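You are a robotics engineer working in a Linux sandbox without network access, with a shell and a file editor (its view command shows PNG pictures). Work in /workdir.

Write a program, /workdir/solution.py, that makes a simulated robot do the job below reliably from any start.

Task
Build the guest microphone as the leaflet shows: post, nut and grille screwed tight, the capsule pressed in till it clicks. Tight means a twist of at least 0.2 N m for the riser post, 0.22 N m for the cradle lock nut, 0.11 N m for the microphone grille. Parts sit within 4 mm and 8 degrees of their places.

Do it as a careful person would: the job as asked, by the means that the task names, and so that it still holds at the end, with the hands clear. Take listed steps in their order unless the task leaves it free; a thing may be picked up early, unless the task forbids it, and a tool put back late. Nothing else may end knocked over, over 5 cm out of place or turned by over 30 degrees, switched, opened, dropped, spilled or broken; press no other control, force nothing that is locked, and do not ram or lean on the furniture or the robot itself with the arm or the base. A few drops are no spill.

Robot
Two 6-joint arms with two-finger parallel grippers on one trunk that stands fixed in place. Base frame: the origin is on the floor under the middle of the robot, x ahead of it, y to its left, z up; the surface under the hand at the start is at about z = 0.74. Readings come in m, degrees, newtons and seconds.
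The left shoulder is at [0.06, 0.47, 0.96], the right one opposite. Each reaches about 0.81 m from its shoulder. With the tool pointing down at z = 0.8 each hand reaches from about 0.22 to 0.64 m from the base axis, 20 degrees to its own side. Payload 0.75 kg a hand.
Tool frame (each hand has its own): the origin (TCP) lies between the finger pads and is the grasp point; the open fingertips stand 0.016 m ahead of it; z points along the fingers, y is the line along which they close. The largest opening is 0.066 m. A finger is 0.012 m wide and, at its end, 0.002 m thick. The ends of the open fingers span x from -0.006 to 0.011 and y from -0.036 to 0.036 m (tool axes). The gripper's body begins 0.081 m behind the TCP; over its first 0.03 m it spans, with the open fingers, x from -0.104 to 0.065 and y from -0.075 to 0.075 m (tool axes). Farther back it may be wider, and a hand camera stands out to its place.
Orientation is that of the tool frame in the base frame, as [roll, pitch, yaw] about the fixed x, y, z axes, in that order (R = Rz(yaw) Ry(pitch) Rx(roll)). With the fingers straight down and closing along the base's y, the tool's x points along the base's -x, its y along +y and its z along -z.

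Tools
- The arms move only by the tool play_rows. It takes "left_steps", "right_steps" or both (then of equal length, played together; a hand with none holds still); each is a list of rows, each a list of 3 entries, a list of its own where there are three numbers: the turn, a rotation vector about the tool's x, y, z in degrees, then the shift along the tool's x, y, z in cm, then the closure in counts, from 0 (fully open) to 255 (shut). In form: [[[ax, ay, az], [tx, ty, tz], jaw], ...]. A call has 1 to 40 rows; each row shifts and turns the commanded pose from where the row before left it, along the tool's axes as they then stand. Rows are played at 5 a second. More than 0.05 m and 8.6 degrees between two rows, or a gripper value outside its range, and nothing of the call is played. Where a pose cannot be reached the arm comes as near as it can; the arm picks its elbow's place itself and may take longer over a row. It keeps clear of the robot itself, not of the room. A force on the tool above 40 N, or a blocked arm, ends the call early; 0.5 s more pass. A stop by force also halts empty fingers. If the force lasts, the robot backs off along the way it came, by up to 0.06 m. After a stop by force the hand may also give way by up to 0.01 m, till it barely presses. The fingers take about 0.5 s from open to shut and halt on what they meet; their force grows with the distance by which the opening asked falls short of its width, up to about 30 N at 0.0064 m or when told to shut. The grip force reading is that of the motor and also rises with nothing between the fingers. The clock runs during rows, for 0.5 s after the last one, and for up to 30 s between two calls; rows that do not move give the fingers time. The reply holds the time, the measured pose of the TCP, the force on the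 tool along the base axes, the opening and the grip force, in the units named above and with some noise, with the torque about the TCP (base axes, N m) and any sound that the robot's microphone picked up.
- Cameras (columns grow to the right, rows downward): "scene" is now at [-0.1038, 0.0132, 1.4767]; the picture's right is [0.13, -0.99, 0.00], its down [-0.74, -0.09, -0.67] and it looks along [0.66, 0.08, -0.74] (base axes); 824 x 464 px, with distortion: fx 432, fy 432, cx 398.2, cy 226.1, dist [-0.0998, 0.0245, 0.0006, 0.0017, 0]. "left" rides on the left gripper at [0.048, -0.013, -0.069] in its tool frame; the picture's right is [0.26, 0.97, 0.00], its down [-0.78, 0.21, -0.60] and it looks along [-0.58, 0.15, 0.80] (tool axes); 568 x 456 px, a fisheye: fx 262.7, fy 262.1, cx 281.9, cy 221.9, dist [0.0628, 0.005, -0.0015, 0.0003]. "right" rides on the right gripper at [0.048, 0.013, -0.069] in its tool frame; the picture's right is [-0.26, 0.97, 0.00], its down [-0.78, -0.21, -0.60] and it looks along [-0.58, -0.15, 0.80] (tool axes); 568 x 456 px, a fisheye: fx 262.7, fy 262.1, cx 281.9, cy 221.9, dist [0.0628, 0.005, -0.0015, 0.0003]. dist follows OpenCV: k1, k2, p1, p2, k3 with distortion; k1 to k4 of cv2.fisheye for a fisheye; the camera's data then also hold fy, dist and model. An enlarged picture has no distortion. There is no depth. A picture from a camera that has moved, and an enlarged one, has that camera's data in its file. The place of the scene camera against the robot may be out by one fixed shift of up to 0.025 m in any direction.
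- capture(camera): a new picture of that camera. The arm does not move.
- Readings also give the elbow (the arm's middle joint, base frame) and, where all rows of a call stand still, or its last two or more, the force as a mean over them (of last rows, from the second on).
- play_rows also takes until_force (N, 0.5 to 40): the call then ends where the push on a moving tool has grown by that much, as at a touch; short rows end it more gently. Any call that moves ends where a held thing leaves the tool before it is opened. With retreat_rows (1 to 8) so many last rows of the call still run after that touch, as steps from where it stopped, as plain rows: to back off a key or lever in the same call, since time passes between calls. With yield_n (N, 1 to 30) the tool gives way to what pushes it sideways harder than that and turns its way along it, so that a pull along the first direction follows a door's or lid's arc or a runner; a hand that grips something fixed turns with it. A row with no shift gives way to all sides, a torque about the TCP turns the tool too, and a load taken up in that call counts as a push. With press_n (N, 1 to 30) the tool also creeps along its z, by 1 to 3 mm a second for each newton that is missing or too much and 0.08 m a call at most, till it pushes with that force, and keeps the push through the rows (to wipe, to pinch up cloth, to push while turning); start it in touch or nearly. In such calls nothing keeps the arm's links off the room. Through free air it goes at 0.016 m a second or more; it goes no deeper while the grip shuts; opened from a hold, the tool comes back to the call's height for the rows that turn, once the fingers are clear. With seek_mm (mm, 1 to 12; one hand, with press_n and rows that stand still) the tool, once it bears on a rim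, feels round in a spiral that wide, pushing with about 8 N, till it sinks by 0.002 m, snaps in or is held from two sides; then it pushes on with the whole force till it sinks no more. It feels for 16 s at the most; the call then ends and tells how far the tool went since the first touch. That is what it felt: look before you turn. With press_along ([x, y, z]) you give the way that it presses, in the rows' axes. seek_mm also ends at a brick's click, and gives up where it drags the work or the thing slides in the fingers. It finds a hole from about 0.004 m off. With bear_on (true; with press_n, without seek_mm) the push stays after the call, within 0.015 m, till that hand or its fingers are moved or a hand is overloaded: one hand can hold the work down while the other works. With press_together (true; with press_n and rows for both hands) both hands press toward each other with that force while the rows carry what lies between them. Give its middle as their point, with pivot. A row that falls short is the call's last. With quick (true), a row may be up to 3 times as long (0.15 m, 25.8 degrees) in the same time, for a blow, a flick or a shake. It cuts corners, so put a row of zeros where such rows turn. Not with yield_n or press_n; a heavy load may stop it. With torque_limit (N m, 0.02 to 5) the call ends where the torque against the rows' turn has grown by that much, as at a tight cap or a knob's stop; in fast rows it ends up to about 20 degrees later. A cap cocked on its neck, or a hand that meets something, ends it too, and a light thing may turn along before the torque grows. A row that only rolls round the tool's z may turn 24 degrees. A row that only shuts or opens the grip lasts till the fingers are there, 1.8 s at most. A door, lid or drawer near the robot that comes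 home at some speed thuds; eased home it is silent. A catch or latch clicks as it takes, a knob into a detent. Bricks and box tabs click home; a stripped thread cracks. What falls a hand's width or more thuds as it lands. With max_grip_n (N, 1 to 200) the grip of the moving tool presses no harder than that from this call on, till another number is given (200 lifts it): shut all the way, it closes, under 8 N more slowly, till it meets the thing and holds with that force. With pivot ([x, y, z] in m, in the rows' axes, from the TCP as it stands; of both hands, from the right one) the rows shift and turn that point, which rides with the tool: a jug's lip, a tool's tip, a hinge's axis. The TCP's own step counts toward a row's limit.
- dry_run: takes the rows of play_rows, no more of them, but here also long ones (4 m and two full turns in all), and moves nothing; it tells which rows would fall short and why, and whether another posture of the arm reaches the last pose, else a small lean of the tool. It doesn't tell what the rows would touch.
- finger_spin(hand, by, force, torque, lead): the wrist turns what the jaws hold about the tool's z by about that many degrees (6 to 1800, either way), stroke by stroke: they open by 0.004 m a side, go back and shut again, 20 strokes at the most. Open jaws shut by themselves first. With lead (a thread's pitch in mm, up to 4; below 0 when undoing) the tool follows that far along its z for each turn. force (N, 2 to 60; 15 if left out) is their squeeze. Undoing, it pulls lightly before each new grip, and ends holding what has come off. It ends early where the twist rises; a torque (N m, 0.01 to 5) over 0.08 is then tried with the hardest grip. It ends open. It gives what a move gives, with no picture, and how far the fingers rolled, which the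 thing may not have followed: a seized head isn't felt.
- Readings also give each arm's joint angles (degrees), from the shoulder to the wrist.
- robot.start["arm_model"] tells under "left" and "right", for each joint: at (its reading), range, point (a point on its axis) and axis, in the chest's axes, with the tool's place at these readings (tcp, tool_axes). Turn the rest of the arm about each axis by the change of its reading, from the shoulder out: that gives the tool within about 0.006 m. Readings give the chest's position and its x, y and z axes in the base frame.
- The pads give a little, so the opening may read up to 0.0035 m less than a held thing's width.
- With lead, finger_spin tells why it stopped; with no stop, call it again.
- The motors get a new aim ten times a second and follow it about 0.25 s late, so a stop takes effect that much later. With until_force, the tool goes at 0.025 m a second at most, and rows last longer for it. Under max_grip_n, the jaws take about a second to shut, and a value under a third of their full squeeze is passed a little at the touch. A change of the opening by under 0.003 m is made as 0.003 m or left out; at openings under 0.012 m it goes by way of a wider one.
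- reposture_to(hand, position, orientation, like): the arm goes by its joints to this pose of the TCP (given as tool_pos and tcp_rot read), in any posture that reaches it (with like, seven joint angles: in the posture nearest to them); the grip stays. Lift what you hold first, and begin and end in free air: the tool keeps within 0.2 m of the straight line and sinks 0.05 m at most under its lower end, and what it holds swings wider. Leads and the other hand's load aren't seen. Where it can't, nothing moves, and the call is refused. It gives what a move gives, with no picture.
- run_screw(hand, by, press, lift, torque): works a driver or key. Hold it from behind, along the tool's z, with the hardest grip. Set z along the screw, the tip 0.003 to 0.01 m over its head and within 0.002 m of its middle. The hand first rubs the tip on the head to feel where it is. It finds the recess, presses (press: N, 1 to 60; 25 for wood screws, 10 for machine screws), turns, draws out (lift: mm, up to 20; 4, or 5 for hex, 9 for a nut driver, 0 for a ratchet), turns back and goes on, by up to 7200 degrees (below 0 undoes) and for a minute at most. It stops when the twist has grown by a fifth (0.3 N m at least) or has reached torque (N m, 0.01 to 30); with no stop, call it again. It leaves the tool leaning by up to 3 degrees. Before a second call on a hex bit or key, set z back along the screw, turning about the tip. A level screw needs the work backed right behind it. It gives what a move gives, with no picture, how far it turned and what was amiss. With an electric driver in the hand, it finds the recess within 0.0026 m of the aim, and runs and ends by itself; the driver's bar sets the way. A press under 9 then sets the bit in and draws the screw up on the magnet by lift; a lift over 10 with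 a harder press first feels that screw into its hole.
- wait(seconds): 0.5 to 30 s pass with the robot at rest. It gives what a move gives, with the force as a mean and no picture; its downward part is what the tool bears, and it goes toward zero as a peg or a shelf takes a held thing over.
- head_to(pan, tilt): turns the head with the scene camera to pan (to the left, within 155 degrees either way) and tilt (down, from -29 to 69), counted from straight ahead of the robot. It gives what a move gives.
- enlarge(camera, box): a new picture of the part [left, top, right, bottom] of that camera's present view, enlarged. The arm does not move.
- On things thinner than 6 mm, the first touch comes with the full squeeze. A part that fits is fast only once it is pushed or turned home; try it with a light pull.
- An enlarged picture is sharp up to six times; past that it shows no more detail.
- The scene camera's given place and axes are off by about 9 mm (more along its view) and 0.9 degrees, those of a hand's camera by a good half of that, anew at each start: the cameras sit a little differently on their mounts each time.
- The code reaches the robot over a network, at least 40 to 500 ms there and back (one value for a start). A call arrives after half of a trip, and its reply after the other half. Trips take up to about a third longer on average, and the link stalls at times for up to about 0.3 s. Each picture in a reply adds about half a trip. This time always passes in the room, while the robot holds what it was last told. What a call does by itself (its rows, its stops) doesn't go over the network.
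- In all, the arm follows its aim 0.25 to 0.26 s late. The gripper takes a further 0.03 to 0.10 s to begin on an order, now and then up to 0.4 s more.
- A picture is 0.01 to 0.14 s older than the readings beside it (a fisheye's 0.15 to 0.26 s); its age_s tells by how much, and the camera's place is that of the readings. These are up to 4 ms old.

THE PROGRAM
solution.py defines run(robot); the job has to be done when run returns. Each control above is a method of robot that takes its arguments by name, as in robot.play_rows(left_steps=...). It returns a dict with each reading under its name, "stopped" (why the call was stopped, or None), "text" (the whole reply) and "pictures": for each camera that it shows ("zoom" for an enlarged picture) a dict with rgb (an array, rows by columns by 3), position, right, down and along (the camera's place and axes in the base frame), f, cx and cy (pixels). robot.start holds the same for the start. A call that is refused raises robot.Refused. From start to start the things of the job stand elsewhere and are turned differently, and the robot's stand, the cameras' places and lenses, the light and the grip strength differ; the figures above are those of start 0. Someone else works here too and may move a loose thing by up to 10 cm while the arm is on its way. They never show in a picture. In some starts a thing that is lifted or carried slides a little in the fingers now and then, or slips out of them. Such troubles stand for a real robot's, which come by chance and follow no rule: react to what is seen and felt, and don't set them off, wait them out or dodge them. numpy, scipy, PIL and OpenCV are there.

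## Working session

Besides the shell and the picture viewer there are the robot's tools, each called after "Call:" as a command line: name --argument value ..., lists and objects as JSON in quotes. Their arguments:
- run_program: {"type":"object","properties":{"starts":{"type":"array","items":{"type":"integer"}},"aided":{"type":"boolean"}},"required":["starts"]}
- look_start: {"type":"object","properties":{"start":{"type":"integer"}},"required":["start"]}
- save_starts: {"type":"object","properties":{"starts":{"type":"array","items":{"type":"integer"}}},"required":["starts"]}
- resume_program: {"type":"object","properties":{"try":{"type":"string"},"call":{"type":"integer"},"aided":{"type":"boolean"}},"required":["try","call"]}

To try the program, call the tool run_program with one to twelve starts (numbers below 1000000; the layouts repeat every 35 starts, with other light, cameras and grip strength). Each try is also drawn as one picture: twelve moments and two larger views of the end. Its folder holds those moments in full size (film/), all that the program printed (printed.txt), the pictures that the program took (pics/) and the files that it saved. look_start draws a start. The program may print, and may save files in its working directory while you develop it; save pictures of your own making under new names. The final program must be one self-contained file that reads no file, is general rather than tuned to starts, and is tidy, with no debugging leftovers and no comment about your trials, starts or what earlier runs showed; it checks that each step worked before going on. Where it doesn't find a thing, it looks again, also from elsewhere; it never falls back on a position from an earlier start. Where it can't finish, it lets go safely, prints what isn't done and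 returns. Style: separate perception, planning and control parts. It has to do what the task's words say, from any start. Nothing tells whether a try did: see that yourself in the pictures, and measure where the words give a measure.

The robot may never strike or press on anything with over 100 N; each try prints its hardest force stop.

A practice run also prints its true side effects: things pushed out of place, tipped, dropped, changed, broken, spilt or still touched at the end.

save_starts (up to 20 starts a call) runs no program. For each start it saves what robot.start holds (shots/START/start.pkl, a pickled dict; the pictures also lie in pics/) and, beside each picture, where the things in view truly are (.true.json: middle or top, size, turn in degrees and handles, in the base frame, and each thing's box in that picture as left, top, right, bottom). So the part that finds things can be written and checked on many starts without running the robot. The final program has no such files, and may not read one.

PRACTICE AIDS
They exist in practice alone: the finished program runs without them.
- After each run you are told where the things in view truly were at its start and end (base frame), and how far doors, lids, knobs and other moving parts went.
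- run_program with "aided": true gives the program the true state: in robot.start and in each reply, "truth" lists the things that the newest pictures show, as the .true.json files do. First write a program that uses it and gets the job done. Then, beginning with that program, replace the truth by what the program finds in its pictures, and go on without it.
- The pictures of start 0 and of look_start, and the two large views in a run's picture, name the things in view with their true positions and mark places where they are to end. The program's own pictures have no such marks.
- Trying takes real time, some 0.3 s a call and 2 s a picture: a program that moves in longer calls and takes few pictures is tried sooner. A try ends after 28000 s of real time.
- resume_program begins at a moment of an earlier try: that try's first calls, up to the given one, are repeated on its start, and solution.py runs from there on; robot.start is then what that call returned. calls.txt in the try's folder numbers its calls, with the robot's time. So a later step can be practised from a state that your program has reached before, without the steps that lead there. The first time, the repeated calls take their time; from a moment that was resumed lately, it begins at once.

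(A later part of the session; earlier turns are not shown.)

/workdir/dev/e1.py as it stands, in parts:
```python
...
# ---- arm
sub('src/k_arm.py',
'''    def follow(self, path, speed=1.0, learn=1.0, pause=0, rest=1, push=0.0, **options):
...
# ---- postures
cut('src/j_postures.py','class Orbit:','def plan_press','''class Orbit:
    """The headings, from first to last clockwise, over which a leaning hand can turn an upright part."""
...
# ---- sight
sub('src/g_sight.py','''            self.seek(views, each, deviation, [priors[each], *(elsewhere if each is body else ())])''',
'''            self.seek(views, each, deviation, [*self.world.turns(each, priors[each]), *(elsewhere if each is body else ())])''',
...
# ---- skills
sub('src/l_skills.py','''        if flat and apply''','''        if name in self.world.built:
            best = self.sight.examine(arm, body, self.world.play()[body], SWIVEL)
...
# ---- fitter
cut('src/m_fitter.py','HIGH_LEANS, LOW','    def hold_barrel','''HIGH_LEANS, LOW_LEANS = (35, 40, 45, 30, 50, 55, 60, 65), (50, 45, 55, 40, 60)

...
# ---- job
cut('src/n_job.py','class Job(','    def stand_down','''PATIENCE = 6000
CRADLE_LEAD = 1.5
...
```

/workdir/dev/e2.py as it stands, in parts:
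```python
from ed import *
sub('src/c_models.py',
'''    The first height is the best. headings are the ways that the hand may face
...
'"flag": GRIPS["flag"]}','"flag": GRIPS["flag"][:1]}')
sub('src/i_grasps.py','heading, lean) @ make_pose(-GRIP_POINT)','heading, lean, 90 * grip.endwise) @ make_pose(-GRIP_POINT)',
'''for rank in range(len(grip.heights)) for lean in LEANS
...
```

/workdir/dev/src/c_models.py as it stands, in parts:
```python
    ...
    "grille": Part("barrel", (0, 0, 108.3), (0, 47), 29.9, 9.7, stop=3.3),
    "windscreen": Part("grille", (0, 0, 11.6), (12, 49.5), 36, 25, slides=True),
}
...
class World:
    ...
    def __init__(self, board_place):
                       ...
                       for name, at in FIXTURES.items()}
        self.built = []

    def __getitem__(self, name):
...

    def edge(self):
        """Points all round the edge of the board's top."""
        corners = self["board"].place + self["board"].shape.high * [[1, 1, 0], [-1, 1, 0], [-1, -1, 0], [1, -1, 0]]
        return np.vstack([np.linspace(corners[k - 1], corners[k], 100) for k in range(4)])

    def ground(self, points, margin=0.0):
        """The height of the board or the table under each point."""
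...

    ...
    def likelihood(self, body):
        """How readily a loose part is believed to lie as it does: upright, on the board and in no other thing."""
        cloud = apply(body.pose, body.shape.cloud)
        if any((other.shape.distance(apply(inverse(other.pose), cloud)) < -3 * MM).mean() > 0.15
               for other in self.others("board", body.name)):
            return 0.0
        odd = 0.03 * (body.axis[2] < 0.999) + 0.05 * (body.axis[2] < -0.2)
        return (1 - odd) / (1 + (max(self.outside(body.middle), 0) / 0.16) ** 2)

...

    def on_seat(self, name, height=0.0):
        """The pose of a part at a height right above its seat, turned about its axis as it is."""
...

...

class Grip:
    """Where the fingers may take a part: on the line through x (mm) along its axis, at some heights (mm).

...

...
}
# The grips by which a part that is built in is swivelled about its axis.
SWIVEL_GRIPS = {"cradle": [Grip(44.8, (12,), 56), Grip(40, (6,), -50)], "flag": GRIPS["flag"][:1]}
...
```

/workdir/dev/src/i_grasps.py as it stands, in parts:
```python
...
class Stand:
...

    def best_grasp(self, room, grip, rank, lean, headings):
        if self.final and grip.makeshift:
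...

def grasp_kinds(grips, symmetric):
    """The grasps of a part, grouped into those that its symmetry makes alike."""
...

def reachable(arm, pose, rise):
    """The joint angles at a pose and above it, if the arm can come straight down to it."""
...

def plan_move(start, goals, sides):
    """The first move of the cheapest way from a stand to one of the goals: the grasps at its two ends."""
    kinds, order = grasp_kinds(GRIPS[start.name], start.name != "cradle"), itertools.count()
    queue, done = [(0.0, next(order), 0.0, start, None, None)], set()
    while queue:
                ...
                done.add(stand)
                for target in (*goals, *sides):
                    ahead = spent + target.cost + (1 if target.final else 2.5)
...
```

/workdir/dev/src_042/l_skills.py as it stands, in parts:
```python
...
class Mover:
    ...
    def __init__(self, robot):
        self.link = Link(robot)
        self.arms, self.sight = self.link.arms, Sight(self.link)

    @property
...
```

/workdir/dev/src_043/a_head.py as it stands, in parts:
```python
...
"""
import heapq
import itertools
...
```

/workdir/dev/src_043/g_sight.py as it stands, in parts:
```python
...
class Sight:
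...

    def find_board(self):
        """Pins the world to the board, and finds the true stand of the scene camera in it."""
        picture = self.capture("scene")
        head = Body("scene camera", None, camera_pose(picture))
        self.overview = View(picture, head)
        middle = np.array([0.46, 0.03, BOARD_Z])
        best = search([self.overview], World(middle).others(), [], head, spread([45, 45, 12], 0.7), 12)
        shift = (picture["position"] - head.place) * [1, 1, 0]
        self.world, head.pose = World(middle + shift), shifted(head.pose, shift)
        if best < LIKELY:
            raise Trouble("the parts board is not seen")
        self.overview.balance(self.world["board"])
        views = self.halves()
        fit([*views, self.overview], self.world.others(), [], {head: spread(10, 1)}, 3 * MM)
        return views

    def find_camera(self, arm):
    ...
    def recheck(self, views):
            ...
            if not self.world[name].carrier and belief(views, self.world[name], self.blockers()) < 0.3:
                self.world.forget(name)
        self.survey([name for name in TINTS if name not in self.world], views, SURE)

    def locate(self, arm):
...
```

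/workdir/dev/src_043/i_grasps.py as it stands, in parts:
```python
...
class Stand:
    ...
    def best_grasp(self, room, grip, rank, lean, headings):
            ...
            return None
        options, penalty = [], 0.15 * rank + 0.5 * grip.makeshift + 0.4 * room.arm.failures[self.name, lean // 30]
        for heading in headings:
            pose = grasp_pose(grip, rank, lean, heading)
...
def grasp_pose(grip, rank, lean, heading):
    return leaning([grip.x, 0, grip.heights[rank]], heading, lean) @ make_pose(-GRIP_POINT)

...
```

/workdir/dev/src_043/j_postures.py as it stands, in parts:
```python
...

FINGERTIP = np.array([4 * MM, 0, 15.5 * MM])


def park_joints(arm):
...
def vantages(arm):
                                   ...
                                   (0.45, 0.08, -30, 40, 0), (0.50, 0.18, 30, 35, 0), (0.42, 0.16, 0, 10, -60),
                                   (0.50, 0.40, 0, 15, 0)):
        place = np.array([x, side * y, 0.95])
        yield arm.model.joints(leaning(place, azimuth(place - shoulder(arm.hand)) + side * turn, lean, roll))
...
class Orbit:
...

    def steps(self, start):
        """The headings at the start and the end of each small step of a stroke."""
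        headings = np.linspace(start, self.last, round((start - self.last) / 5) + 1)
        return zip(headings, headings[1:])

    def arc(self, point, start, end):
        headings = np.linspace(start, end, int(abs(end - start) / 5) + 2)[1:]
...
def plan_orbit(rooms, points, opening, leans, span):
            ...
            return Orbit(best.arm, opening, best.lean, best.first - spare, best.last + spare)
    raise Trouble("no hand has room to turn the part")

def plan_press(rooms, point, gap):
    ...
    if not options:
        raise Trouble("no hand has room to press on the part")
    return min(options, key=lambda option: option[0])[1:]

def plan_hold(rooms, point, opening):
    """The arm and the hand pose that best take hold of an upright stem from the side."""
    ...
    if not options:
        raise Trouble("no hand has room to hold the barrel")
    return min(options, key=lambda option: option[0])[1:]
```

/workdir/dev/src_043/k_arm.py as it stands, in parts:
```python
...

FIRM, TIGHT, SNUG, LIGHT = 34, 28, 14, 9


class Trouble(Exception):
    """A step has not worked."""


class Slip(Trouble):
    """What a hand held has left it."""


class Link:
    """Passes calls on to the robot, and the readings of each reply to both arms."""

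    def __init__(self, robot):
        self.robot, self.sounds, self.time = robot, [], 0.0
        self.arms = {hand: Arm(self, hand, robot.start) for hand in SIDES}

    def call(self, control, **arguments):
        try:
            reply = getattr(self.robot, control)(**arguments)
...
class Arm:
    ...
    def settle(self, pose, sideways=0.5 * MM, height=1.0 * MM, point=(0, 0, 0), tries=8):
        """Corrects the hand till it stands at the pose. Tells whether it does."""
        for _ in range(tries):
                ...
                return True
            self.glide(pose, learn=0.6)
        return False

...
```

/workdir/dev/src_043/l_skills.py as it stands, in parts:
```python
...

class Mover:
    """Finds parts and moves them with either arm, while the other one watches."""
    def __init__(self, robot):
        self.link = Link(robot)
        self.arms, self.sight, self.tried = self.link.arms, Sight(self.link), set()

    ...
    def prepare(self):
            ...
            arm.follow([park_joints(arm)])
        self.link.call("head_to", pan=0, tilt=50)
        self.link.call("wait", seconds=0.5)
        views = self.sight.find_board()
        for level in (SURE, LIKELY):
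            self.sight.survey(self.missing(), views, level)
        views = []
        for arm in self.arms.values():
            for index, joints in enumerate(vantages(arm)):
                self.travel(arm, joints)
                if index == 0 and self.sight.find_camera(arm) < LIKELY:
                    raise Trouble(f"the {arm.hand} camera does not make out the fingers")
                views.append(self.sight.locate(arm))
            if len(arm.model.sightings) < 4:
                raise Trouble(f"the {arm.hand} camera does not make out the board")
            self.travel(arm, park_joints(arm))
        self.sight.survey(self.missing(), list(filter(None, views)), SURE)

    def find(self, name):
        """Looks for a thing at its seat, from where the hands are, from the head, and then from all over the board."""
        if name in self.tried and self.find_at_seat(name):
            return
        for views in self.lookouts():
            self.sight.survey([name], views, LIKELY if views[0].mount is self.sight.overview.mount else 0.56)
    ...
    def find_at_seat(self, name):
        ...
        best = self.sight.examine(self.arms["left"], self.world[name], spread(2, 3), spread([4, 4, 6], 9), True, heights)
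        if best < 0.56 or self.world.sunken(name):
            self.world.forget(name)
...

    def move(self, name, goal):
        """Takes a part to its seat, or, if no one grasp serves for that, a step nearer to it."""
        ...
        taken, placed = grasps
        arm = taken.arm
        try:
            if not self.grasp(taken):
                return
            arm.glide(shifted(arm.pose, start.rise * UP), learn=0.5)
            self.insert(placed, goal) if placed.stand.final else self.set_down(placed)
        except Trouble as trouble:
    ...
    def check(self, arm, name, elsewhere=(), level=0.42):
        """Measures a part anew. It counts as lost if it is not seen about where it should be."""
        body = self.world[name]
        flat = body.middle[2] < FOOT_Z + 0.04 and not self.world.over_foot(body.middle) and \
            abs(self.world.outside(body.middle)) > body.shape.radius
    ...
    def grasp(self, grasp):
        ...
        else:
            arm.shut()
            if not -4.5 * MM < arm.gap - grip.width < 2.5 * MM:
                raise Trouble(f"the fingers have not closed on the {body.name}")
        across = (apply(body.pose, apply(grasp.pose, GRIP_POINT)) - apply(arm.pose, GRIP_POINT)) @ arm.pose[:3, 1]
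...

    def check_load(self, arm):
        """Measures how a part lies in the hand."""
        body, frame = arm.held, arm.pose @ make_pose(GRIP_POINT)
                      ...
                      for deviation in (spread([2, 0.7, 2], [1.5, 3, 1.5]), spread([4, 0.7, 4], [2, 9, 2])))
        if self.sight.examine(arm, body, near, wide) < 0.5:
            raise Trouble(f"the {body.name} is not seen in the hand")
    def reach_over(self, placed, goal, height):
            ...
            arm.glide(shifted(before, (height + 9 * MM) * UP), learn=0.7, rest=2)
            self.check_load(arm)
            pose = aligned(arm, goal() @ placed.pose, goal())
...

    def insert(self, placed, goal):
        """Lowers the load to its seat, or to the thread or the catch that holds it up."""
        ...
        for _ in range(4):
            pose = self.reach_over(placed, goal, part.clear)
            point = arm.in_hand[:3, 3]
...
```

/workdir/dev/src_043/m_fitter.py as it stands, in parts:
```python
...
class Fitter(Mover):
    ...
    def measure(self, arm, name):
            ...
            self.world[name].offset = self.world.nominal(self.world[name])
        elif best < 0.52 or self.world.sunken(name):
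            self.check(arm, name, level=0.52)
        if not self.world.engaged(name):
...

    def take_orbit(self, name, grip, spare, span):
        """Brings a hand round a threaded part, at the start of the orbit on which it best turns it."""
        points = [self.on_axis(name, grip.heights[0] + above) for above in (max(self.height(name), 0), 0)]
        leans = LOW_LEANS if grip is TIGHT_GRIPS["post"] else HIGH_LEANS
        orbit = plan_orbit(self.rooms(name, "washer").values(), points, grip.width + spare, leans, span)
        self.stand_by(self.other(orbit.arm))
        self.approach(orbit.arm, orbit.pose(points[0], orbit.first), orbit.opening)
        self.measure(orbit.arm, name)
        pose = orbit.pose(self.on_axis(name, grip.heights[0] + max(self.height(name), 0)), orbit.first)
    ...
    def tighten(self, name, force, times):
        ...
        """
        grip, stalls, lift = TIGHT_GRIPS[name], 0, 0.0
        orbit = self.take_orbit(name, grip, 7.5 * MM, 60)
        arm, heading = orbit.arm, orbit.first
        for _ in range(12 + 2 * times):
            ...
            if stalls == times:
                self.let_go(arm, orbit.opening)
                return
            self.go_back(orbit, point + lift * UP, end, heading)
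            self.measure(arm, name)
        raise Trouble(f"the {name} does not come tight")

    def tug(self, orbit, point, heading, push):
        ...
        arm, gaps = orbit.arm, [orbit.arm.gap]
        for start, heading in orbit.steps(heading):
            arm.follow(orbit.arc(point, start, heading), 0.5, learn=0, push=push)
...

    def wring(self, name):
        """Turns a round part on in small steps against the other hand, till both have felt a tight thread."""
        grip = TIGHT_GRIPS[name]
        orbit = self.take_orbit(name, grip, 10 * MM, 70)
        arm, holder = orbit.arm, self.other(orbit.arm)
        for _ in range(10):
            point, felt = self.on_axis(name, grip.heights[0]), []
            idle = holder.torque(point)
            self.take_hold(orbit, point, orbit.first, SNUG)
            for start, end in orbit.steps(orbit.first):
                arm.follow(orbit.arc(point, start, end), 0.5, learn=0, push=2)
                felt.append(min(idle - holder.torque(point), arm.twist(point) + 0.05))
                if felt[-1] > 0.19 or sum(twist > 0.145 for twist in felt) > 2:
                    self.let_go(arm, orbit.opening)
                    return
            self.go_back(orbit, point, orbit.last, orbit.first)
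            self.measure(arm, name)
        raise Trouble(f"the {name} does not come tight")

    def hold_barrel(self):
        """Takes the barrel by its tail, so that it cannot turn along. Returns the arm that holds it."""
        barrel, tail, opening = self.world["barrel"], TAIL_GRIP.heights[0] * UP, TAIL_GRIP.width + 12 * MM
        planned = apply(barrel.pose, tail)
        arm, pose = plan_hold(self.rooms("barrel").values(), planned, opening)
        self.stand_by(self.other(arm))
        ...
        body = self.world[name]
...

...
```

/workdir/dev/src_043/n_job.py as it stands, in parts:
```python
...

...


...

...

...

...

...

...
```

```bash
cd /workdir/dev; export OPENBLAS_NUM_THREADS=1; cp src_043/c_models.py src_043/i_grasps.py src/; cat src/a_head.py; cat > e3.py <<'EOF'
from ed import *
# ---------------------------------------------------------------- models
sub('src/c_models.py',
'''    def ground(self, points, margin=0.0):''','''    def edge(self):
        """Points all round the edge of the board's top."""
        corners = self["board"].place + self["board"].shape.high * [[1, 1, 0], [-1, 1, 0], [-1, -1, 0], [1, -1, 0]]
        return np.vstack([np.linspace(corners[k - 1], corners[k], 100) for k in range(4)])

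    def ground(self, points, margin=0.0):''',
'''        self.built = []
''','''        self.built, self.misses = [], []
''',
'''upright, on the board and in no other thing."""''','''upright, on the board and in no other thing.

        Places where it has been missed before count for less.
        """''',
'''        return (1 - odd) / (1 +''','''        missed = sum(name == body.name and np.linalg.norm(place - body.middle) < 0.03 for name, place in self.misses)
        return 0.85 ** missed * (1 - odd) / (1 +''',
'''    def on_seat(self, name, height=0.0):''','''    def foreseen(self, name):
        """The world as it will be when a part's turn has come."""
        world = copy.copy(self)
        world.bodies = dict(self.bodies)
        for earlier in itertools.takewhile(name.__ne__, PARTS):
            world.put(earlier, world.seat(earlier))
        return world

    def on_seat(self, name, height=0.0):''',
'36, 25, slides=True','36, 28, slides=True')
cut('src/c_models.py','class Grip:','# The grips by which a part that is built in is swivelled','''FIRM, TIGHT, SNUG, LIGHT, GENTLE = 34, 28, 14, 9, 2.5


class Grip:
    """Where the fingers may take a part: on the line through x (mm) along its axis, at some heights (mm).

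    The first height is the best. headings are the ways that the hand may face
    about that line, by default all. roll turns it about its fingers, which at 90
    degrees close along the axis. A makeshift grip only serves to move the part.
    A soft part is pinched by so many millimetres, or held with a small force.
    """

    def __init__(self, width, heights, x=0, headings=range(0, 360, 10), roll=0, makeshift=False, pinch=0, force=FIRM):
        self.width, self.heights, self.x = width * MM, np.array(heights) * MM, x * MM
        self.headings, self.roll, self.makeshift = headings, roll, makeshift or roll != 0
        self.pinch, self.force, self.soft = pinch * MM, force, pinch > 0 or force < LIGHT

    def fits(self, gap):
        """Whether fingers that have closed to a gap can be holding the part."""
        least = 0.55 * self.width if self.soft or self.makeshift else self.width - 4.5 * MM
        return least < gap < self.width + 2.5 * MM


GRIPS = {
    "washer": [Grip(33.7, (7, 9, 11), pinch=4)],
    "post": [Grip(22, (38, 46, 30)), Grip(22, (20, 9), makeshift=True), Grip(7.4, (66,), makeshift=True)],
    "cradle": [Grip(23.7, (8, 10.5), 0, (0, 180, 15, -15, 165, -165))],
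    "nut": [Grip(25.4, (10, 12)), Grip(25.4, (5.5,), makeshift=True)],
    "bush": [Grip(42.8, (21.5,), pinch=5), Grip(30.8, (8,), makeshift=True, pinch=5)],
    "barrel": [Grip(31.7, (88, 98, 76))],
    "flag": [Grip(49.8, (18, 25), 0, (0, 90, 180, 270))],
    "ring": [Grip(39.8, (8, 10.5))],
    "capsule": [Grip(22.8, (21, 24)), Grip(22.8, (14,), makeshift=True)],
    "grille": [Grip(41, (22, 30))],
    "windscreen": [Grip(57.8, (22, 29), force=GENTLE)],
}
# The grips of last resort, for a part that lies awkwardly: endwise, askew or off its middle.
ODD_GRIPS = {
    "washer": [Grip(9, (4.5,), roll=90, force=LIGHT)],
    "post": [Grip(31, (28,), roll=roll) for roll in (30, -30)],
    "cradle": [Grip(width, (height,), x, range(0, 360, 30), makeshift=True)
               for width, height, x in ((44.8, 12, 56), (40, 6, -50))],
    "nut": [Grip(13, (6.5,), roll=90)],
    "bush": [Grip(25, (12.5,), roll=90, force=GENTLE)],
    "barrel": [Grip(24.4, (35,), makeshift=True), *(Grip(42, (80,), roll=roll) for roll in (30, -30))],
    "flag": [Grip(32, (16,), roll=90),
             *(Grip(58, (18, 27), 0, range(skew, 360, 90), makeshift=True) for skew in (22, 68))],
    "ring": [Grip(11, (5.5,), roll=90)],
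    "capsule": [Grip(29, (14.5,), roll=90), *(Grip(32, (19,), roll=roll) for roll in (30, -30))],
    "grille": [Grip(47, (23.5,), roll=90), *(Grip(53, (22,), roll=roll) for roll in (30, -30))],
    "windscreen": [Grip(51, (25.5,), roll=90, force=GENTLE), Grip(57.8, (33,), makeshift=True, force=GENTLE)],
}
''')
sub('src/a_head.py','import heapq','import copy\nimport heapq')
# ---------------------------------------------------------------- grasps
sub('src/i_grasps.py','heading, lean) @ make_pose(-GRIP_POINT)','heading, lean, grip.roll) @ make_pose(-GRIP_POINT)',
'0.5 * grip.makeshift + 0.4 * room.arm.failures[self.name, lean // 30]\n',
'0.5 * grip.makeshift + 0.5 * (grip.roll != 0)\n        penalty += 0.4 * room.arm.failures[self.name, lean // 30]\n',
'''    def best_grasp(self, room''','''    def least_cost(self, kinds, enough=0.0):
        """The cost of the cheapest grasp of any of some kinds, or of the first one that is cheap enough."""
        least = np.inf
        for kind, hand in itertools.product(kinds, self.rooms):
            if least > enough and self.grasp(hand, kind):
                least = min(least, self.grasp(hand, kind).cost)
        return least

    def best_grasp(self, room''')
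cut('src/i_grasps.py','def grasp_kinds','def reachable','''def grasp_kinds(name, *tables):
    """The grasps of a part by the grips in some tables, grouped into those that its symmetry makes alike."""
    return [(grip, rank, lean, headings) for table in tables for grip in table[name]
            for rank in range(len(grip.heights)) for lean in ((90, -90) if grip.roll == 90 else LEANS)
            for headings in ([(each,) for each in grip.headings] if name == "cradle" or table is SWIVEL_GRIPS
                             else [grip.headings])]


''')
cut('src/i_grasps.py','def plan_move','    queue, done','''def tipping_stands(world, rooms, name):
    """Stands at which a part that lies upside down is set on its edge, from where it tips over."""
    stands = []
    for hand in SIDES if world[name].axis[2] < -0.5 else ():
        for spot in free_spots(world, name, hand, 2):
            for tilt, yaw in itertools.product((40, -40, 60, -60, 80, -80), range(0, 360, 45)):
                rotation = rot_z(azimuth(spot - shoulder(hand)) + yaw) @ rot_y(tilt)
                low = (SHAPES[name].corners @ rotation.T)[:, 2].min()
                place = spot - rotation @ SHAPES[name].middle * [1, 1, 0] - low * UP
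                stands.append(Stand({hand: rooms[hand]}, name, make_pose(place, rotation), cost=abs(tilt) / 20))
    return sorted(stands, key=lambda stand: stand.cost)


def plan_step(start, stands, kinds):
    """The cheapest single move from a stand to any of some others, or None."""
    best, least = None, np.inf
    for stand in stands:
        move = cheapest_move(start, stand, kinds) if stand.cost + 1.5 < least else None
        if move and move[0].cost + move[1].cost + stand.cost < least:
            best, least = move, move[0].cost + move[1].cost + stand.cost
    return best


def plan_move(start, goal, sides, kinds):
    """The first move of the cheapest way from a stand to the goal: the grasps at its two ends."""
    order = itertools.count()
''')
sub('src/i_grasps.py','for target in (*goals, *sides):','for target in (goal, *sides):')
# ---------------------------------------------------------------- postures
sub('src/j_postures.py','''                                   (0.50, 0.40, 0, 15, 0)):
        place = np.array([x, side * y, 0.95])''','''                                   (0.50, 0.40, 0, 15, 0), (0.27, 0.17, 55, 0, 0)):
        place = np.array([x, side * y, 0.95])''',
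'raise Trouble("no hand has room to turn the part")','raise Cramped("no hand has room to turn the part", points[0])',
'raise Trouble("no hand has room to press on the part")','raise Cramped("no hand has room to press on the part", point)',
'raise Trouble("no hand has room to hold the barrel")','raise Cramped("no hand has room to hold the barrel", point)',
'''    def arc(self, point, start, end):''','''    def bodies(self, point):
        """The hand and the forearm, at the ends and in the middle of a stroke."""
        return [body for heading in np.linspace(self.first, self.last, 3)
                for body in self.arm.bodies(self.arm.model.joints(self.pose(point, heading)))]

    def arc(self, point, start, end):''',
'''    def steps(self, start):''','''    def steps(self, start, size):''','round((start - self.last) / 5) + 1)','round((start - self.last) / size) + 1)',
'''def plan_hold(rooms''','''def plan_foothold(room, busy, foot):
    """The hand pose with which two fingertips best bear down on the foot, clear of the room of a busy hand."""
    arm, options = room.arm, [(np.inf, None)]
    ahead = azimuth(foot.place - shoulder(arm.hand))
    for side, turn, lean in itertools.product(range(-100, 101, 20), range(-60, 61, 20), range(30, 61, 10)):
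        point = apply(foot.pose, 21.8 * MM * UP) - rot_z(ahead + side) @ [0.046, 0, 0]
        pose = leaning(point, ahead + turn, lean) @ make_pose(-FINGERTIP)
        stops = abs(side - turn) < 41 and reachable(arm, pose, 0.02)
        if stops:
            clearance = min(room.clearance(joints, FOOTHOLD_GAP, 0.012) for joints in stops[:2])
            if clearance > 5 * MM:
                spare = max(busy.clearance(stops[0], FOOTHOLD_GAP, 0.03), 2 * MM)
                options.append((awkwardness(stops) + abs(turn) / 90 + 6 * MM / clearance + 0.02 / spare, pose))
    return min(options, key=lambda option: option[0])[1]


def plan_hold(rooms''',
'''15.5 * MM])
''','''15.5 * MM])
FOOTHOLD_GAP = 0.04
''')
# ---------------------------------------------------------------- arm
cut('src/k_arm.py','FIRM, TIGHT, SNUG','class Link:','')
open('src/a_head.py','a').write('''

class Trouble(Exception):
    """A step has not worked."""


class Slip(Trouble):
    """What a hand held has left it."""


class Cramped(Trouble):
    """No hand has room at a place."""

    def __init__(self, message, place):
        super().__init__(message)
        self.place = place
''')
sub('src/k_arm.py','''till it stands at the pose. Tells whether it does."""''','''till it stands at the pose, unless it bears hard on something. Tells whether it does."""''',
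'''            self.glide(pose, learn=0.6)
        return False''','''            if np.linalg.norm(self.force) > 20:
                break
            self.glide(pose, learn=0.6)
        return False''')
# ---------------------------------------------------------------- skills
cut('src/l_skills.py','''        self.link.call("head_to", pan=0''','    def find(self, name)','''        views = self.sight.find_board()
        for level in (SURE, LIKELY):
            self.sight.survey(self.missing(), views, level)
        views = [view for arm in self.arms.values() for view in self.calibrate(arm) if view]
        self.sight.survey(self.missing(), views, SURE)

    def calibrate(self, arm):
        """Lets a hand's camera look at the fingers, and at the board from several places. Returns its views."""
        views, mounted = [], False
        for joints in vantages(arm):
            self.travel(arm, joints)
            mounted = mounted or self.sight.find_camera(arm) > LIKELY
            if mounted:
                views.append(self.sight.locate(arm))
        if len(arm.model.sightings) < 4:
            raise Trouble(f"the {arm.hand} camera does not make out the fingers and the board")
        self.travel(arm, park_joints(arm))
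        return views

''')
sub('src/l_skills.py','if best < 0.56 or self.world.sunken(name):','if best < seat_level(name) + 0.08 or self.world.sunken(name):',
'''class Mover:''','''def seat_level(name):
    """The belief that shows a part to be at its seat. The bare stud of the post looks much like the nut."""
    return 0.52 if name == "nut" else 0.42


class Mover:''',
'''        self.arms, self.sight, self.tried = self.link.arms, Sight(self.link), set()''','''        self.arms, self.sight = self.link.arms, Sight(self.link)
        self.tried, self.put_aside = set(), set()''',
'''        body = self.world[name]
        flat =''','''        body, place = self.world[name], self.world[name].middle
        flat =''',
'''            self.world.forget(name)
            raise Trouble(f"the {name} is not where''','''            self.world.forget(name)
            self.world.misses.append((name, place))
            raise Trouble(f"the {name} is not where''',
'''            arm.shut()
            if not -4.5 * MM < arm.gap - grip.width < 2.5 * MM:
                raise Trouble(f"the fingers have not closed on the {body.name}")''','''            arm.shut(grip.force)
        if not grip.fits(arm.gap):
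            raise Trouble(f"the fingers have not closed on the {body.name}")''',
'''    def check_load(self, arm):
        """Measures how a part lies in the hand."""''','''    def check_load(self, arm, soft):
        """Measures how a part lies in the hand. A soft one is out of round there, and is borne out less well."""''',
'near, wide) < 0.5:','near, wide) < (0.4 if soft else 0.5):','self.check_load(arm)','self.check_load(arm, placed.grip.soft)',
'''    def insert(self, placed, goal):''','''    def insert(self, placed):''',
'self.reach_over(placed, goal, part.clear)','self.reach_over(placed, lambda: self.world.seat(name), part.clear)')
cut('src/l_skills.py','    def move(self, name, goal):','        arm = taken.arm\n        try:','''    def stand_of(self, name):
        return Stand(self.rooms(), name, self.world[name].pose, self.lift_for(name))

    def move(self, name):
        """Takes a part to its seat, or, if no one grasp serves for that, a step nearer to it."""
        start, rooms = self.stand_of(name), self.rooms(name)
        seat = Stand(rooms, name, self.world.seat(name), PARTS[name].clear + 0.012, final=True)
        sides, kinds = side_stands(self.world, rooms, name), grasp_kinds(name, GRIPS, ODD_GRIPS)
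        self.carry(name, plan_move(start, seat, sides, grasp_kinds(name, GRIPS)) or plan_move(start, seat, sides, kinds)
                   or plan_step(start, tipping_stands(self.world, rooms, name), kinds))

    def set_aside(self, name):
        """Moves a part to a free place that is easy to reach."""
        start, sides = self.stand_of(name), side_stands(self.world, self.rooms(name), name)
        self.carry(name, plan_step(start, sides, grasp_kinds(name, GRIPS))
                   or plan_step(start, sides, grasp_kinds(name, GRIPS, ODD_GRIPS)))

    def forestall(self, name):
        """Sets a part aside if the growing microphone would shut it in. Tells whether there was no need."""
        if name not in self.world:
            self.find(name)
        kinds, costs = grasp_kinds(name, GRIPS, ODD_GRIPS), []
        for world in (self.world.foreseen(name), self.world):
            rooms = {hand: Room(world, arm, world.others()) for hand, arm in self.arms.items()}
            costs.append(Stand(rooms, name, world[name].pose).least_cost(kinds, 2.5))
            if costs[0] < 2.5:
                return True
        if costs[0] > costs[1] + 1:
            self.set_aside(name)
        return not costs[0] > costs[1] + 1

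    def make_room(self, place):
        """Sets the loose part aside that is nearest to a place, but for the one that is right there."""
        spans = {name: np.linalg.norm((self.world[name].middle - place)[:2]) for name in self.world.loose()
                 if not self.world[name].carrier and name not in self.put_aside}
        near = sorted((name for name in spans if 0.015 < spans[name] < 0.2), key=spans.get)
        if near:
            self.put_aside.add(near[0])
            self.set_aside(near[0])

    def carry(self, name, grasps):
        """Takes a part with the first of two grasps, and sets it where the second one has it."""
        if grasps is None:
            raise Cramped(f"no grasp of the {name} is free", self.world[name].middle)
        taken, placed = grasps
''')
sub('src/l_skills.py','start.rise * UP), learn=0.5)','taken.stand.rise * UP), learn=0.5)','self.insert(placed, goal) if','self.insert(placed) if')
cut('src/g_sight.py','    def find_board(self):','        self.overview.balance(','''    def find_board(self):
        """Pins the world to the board, and finds the true stand of the scene camera in it."""
        middle = np.array([0.46, 0.03, BOARD_Z])
        for pan, tilt in ((0, 50), (12, 46), (-12, 54)):
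            self.link.call("head_to", pan=pan, tilt=tilt)
            self.link.call("wait", seconds=0.5)
            picture = self.capture("scene")
            head = Body("scene camera", None, camera_pose(picture))
            self.overview = View(picture, head)
            if search([self.overview], World(middle).others(), [], head, spread([45, 45, 12], 0.7), 12) > LIKELY:
                break
        else:
            raise Trouble("the parts board is not seen")
        shift = (picture["position"] - head.place) * [1, 1, 0]
        self.world, head.pose = World(middle + shift), shifted(head.pose, shift)
''')
# ---------------------------------------------------------------- fitter
sub('src/m_fitter.py','''        elif best < 0.52 or self.world.sunken(name):
            self.check(arm, name, level=0.52)''','''        elif best < seat_level(name) or self.world.sunken(name):
            self.check(arm, name, level=seat_level(name))''',
'''    def take_orbit(self, name, grip, spare, span):
        """Brings a hand round a threaded part, at the start of the orbit on which it best turns it."""
        points =''','''    def best_orbit(self, name, grip, spare, span):
        points =''',
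'''        orbit = plan_orbit(self.rooms(name, "washer").values(), points, grip.width + spare, leans, span)
        self.stand_by(self.other(orbit.arm))
        self.approach(orbit.arm, orbit.pose(points[0], orbit.first), orbit.opening)
''','''        return plan_orbit(self.rooms(name, "washer").values(), points, grip.width + spare, leans, span)

    def take_orbit(self, name, grip, spare, span):
        """Brings a hand round a threaded part, at the start of the orbit on which it best turns it."""
        orbit = self.best_orbit(name, grip, spare, span)
        self.stand_by(self.other(orbit.arm))
        point = self.on_axis(name, grip.heights[0] + max(self.height(name), 0))
        self.approach(orbit.arm, orbit.pose(point, orbit.first), orbit.opening)
''',
'''        grip, stalls, lift = TIGHT_GRIPS[name], 0, 0.0
''','''        grip, stalls, lift = TIGHT_GRIPS[name], 0, 0.0
        self.hold_foot(self.best_orbit(name, grip, 7.5 * MM, 60), self.on_axis(name, grip.heights[0]))
''',
'''                self.let_go(arm, orbit.opening)
                return
            self.go_back(orbit, point + lift''','''                self.let_go(arm, orbit.opening)
                if self.other(arm).steadying:
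                    self.let_go(self.other(arm), FOOTHOLD_GAP)
                return
            self.go_back(orbit, point + lift''',
'in orbit.steps(heading):','in orbit.steps(heading, 5):',
'''    def hold_barrel(self):''','''    def hold_foot(self, orbit, point):
        """Bears down on the foot with the hand that an orbit leaves free, so that it neither slides nor turns."""
        arm = self.other(orbit.arm)
        busy = Room(self.world, arm, orbit.bodies(point))
        pose = plan_foothold(self.room(arm, "foot", watched=True), busy, self.world["foot"])
        if pose is None:
            return
        self.stand_by(orbit.arm)
        arm.open(FOOTHOLD_GAP, rest=0)
        self.travel(arm, arm.model.joints(shifted(pose, 0.02 * UP)))
        self.sight.locate(arm)
        for height in (10 * MM, 3 * MM):
            arm.glide(shifted(pose, height * UP), learn=0.7)
        arm.steadying = True
        for push in range(4, 25, 4):
            arm.glide(pose, learn=0, push=push, rest=2)
            if arm.force[2] > 13:
                break

    def hold_barrel(self):''',
'grasp_kinds(SWIVEL_GRIPS[name], False)','grasp_kinds(name, SWIVEL_GRIPS)',
'raise Trouble(f"no grasp to turn the {name} by is free")','raise Cramped(f"no grasp to turn the {name} by is free", body.place)',
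'''            if self.world.seated(name) and (clicked or self.height(name) < 0.45 * PARTS[name].stop):
''','''            sideways, height, _, _ = self.world.misfit(name)
            if sideways < 4 * MM and height < (1 if clicked else 0.45) * PARTS[name].stop:
''',
'or force > 31:','or force > 31 or arm.force[2] > 33:')
cut('src/m_fitter.py','    def wring(self, name):','    def hold_foot','''    def wring(self, name):
        """Turns a round part on in small steps against the other hand, till both feel a tight thread in two grips."""
        grip, proofs = TIGHT_GRIPS[name], 0
        orbit = self.take_orbit(name, grip, 10 * MM, 70)
        arm, holder = orbit.arm, self.other(orbit.arm)
        for _ in range(12):
            point, felt, tight = self.on_axis(name, grip.heights[0]), [], False
            idle = holder.torque(point)
            self.take_hold(orbit, point, orbit.first, SNUG)
            for start, end in orbit.steps(orbit.first, 3.5):
                arm.follow(orbit.arc(point, start, end), 0.5, learn=0, push=2)
                felt.append(min(idle - holder.torque(point), arm.twist(point) + 0.05))
                tight = felt[-1] > 0.19 or sum(twist > 0.145 for twist in felt) > 3
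                if tight:
                    break
            proofs = proofs + 1 if tight else 0
            if proofs == 2:
                self.let_go(arm, orbit.opening)
                return
            self.go_back(orbit, point, end, orbit.first)
            self.measure(arm, name)
        raise Trouble(f"the {name} does not come tight")

''')
# ---------------------------------------------------------------- job
cut('src/n_job.py','PATIENCE = 6000','    def build(self, name):','''PATIENCE = 6000


class Job(Fitter):
    """Builds the parts in one after the other, and checks each before it goes on."""

    trouble, lockings, locked = None, 0, False

    def persist(self, step, attempts):
        """Repeats a step till it tells that it is done, and sorts things out after each trouble."""
        for _ in range(attempts):
            if self.link.time > PATIENCE:
                raise Trouble("the job takes too long")
            try:
                if self.trouble:
                    self.recover()
                if step():
                    return
            except Trouble as trouble:
                print(f"Trying again: {trouble}.")
                self.trouble = trouble
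        raise self.trouble or Trouble("a part does not get to its place")

    def recover(self):
        trouble, self.trouble = self.trouble, None
        for arm in self.arms.values():
            self.release(arm)
        self.review()
        if isinstance(trouble, Cramped):
            self.make_room(trouble.place)

''')
sub('src/n_job.py','self.move(name, lambda: self.world.seat(name))','self.move(name)',
'''            self.swivel("cradle", CRADLE_LEAD, 1.7)
            self.tighten(name, TIGHT, 2)
            self.locked = True
            self.check(self.arms["left"], "cradle")
            if abs(self.world.misfit("cradle")[3]) < 4:
''','''            self.swivel("cradle", 2 if self.lockings else 1, 1.5)
            self.tighten(name, TIGHT, 2)
            self.locked, self.lockings = True, self.lockings + 1
            self.check(self.arms["left"], "cradle")
            if abs(self.world.misfit("cradle")[3] + 0.5) < min(2.4 + 0.6 * self.lockings, 6):
''',
'''        self.prepare()
''','''        self.prepare()
        self.persist(self.find_foot, 3)
        for name in PARTS:
            with contextlib.suppress(Trouble):
                self.persist(lambda: self.forestall(name), 3)
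''',
'''    def build(self, name):''','''    def find_foot(self):
        if "foot" not in self.world:
            self.find("foot")
        return True

    def build(self, name):''',
'''        for needed in ("foot", name):
            if needed not in self.world:
                self.find(needed)
''','''        if name not in self.world:
            self.find(name)
''')
sub('src/a_head.py','import copy\n','import contextlib\nimport copy\n')
EOF
python e3.py && python -c "import dv; print(len(dv.source().split('\n')))"; grep -n '"foot"' src/*.py | grep -E "forget|pop"; awk 'length>125' src/*.py
```

```text
"""Builds the guest microphone with two arms and three cameras.

The file has five parts: geometry, the models of the parts and of the robot,
perception, planning and control. The job itself comes last.

Lengths are in metres and angles in degrees, save the drawings of the parts,
which are in millimetres. The frame of all world poses is the base frame as
pinned to the parts board, whose top is the plane z = BOARD_Z.
"""
import heapq
import itertools
from collections import Counter
from functools import cache, cached_property

import cv2
import numpy as np
from scipy.spatial import ConvexHull, cKDTree
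from scipy.spatial.transform import Rotation

cv2.setNumThreads(1)

2702
```

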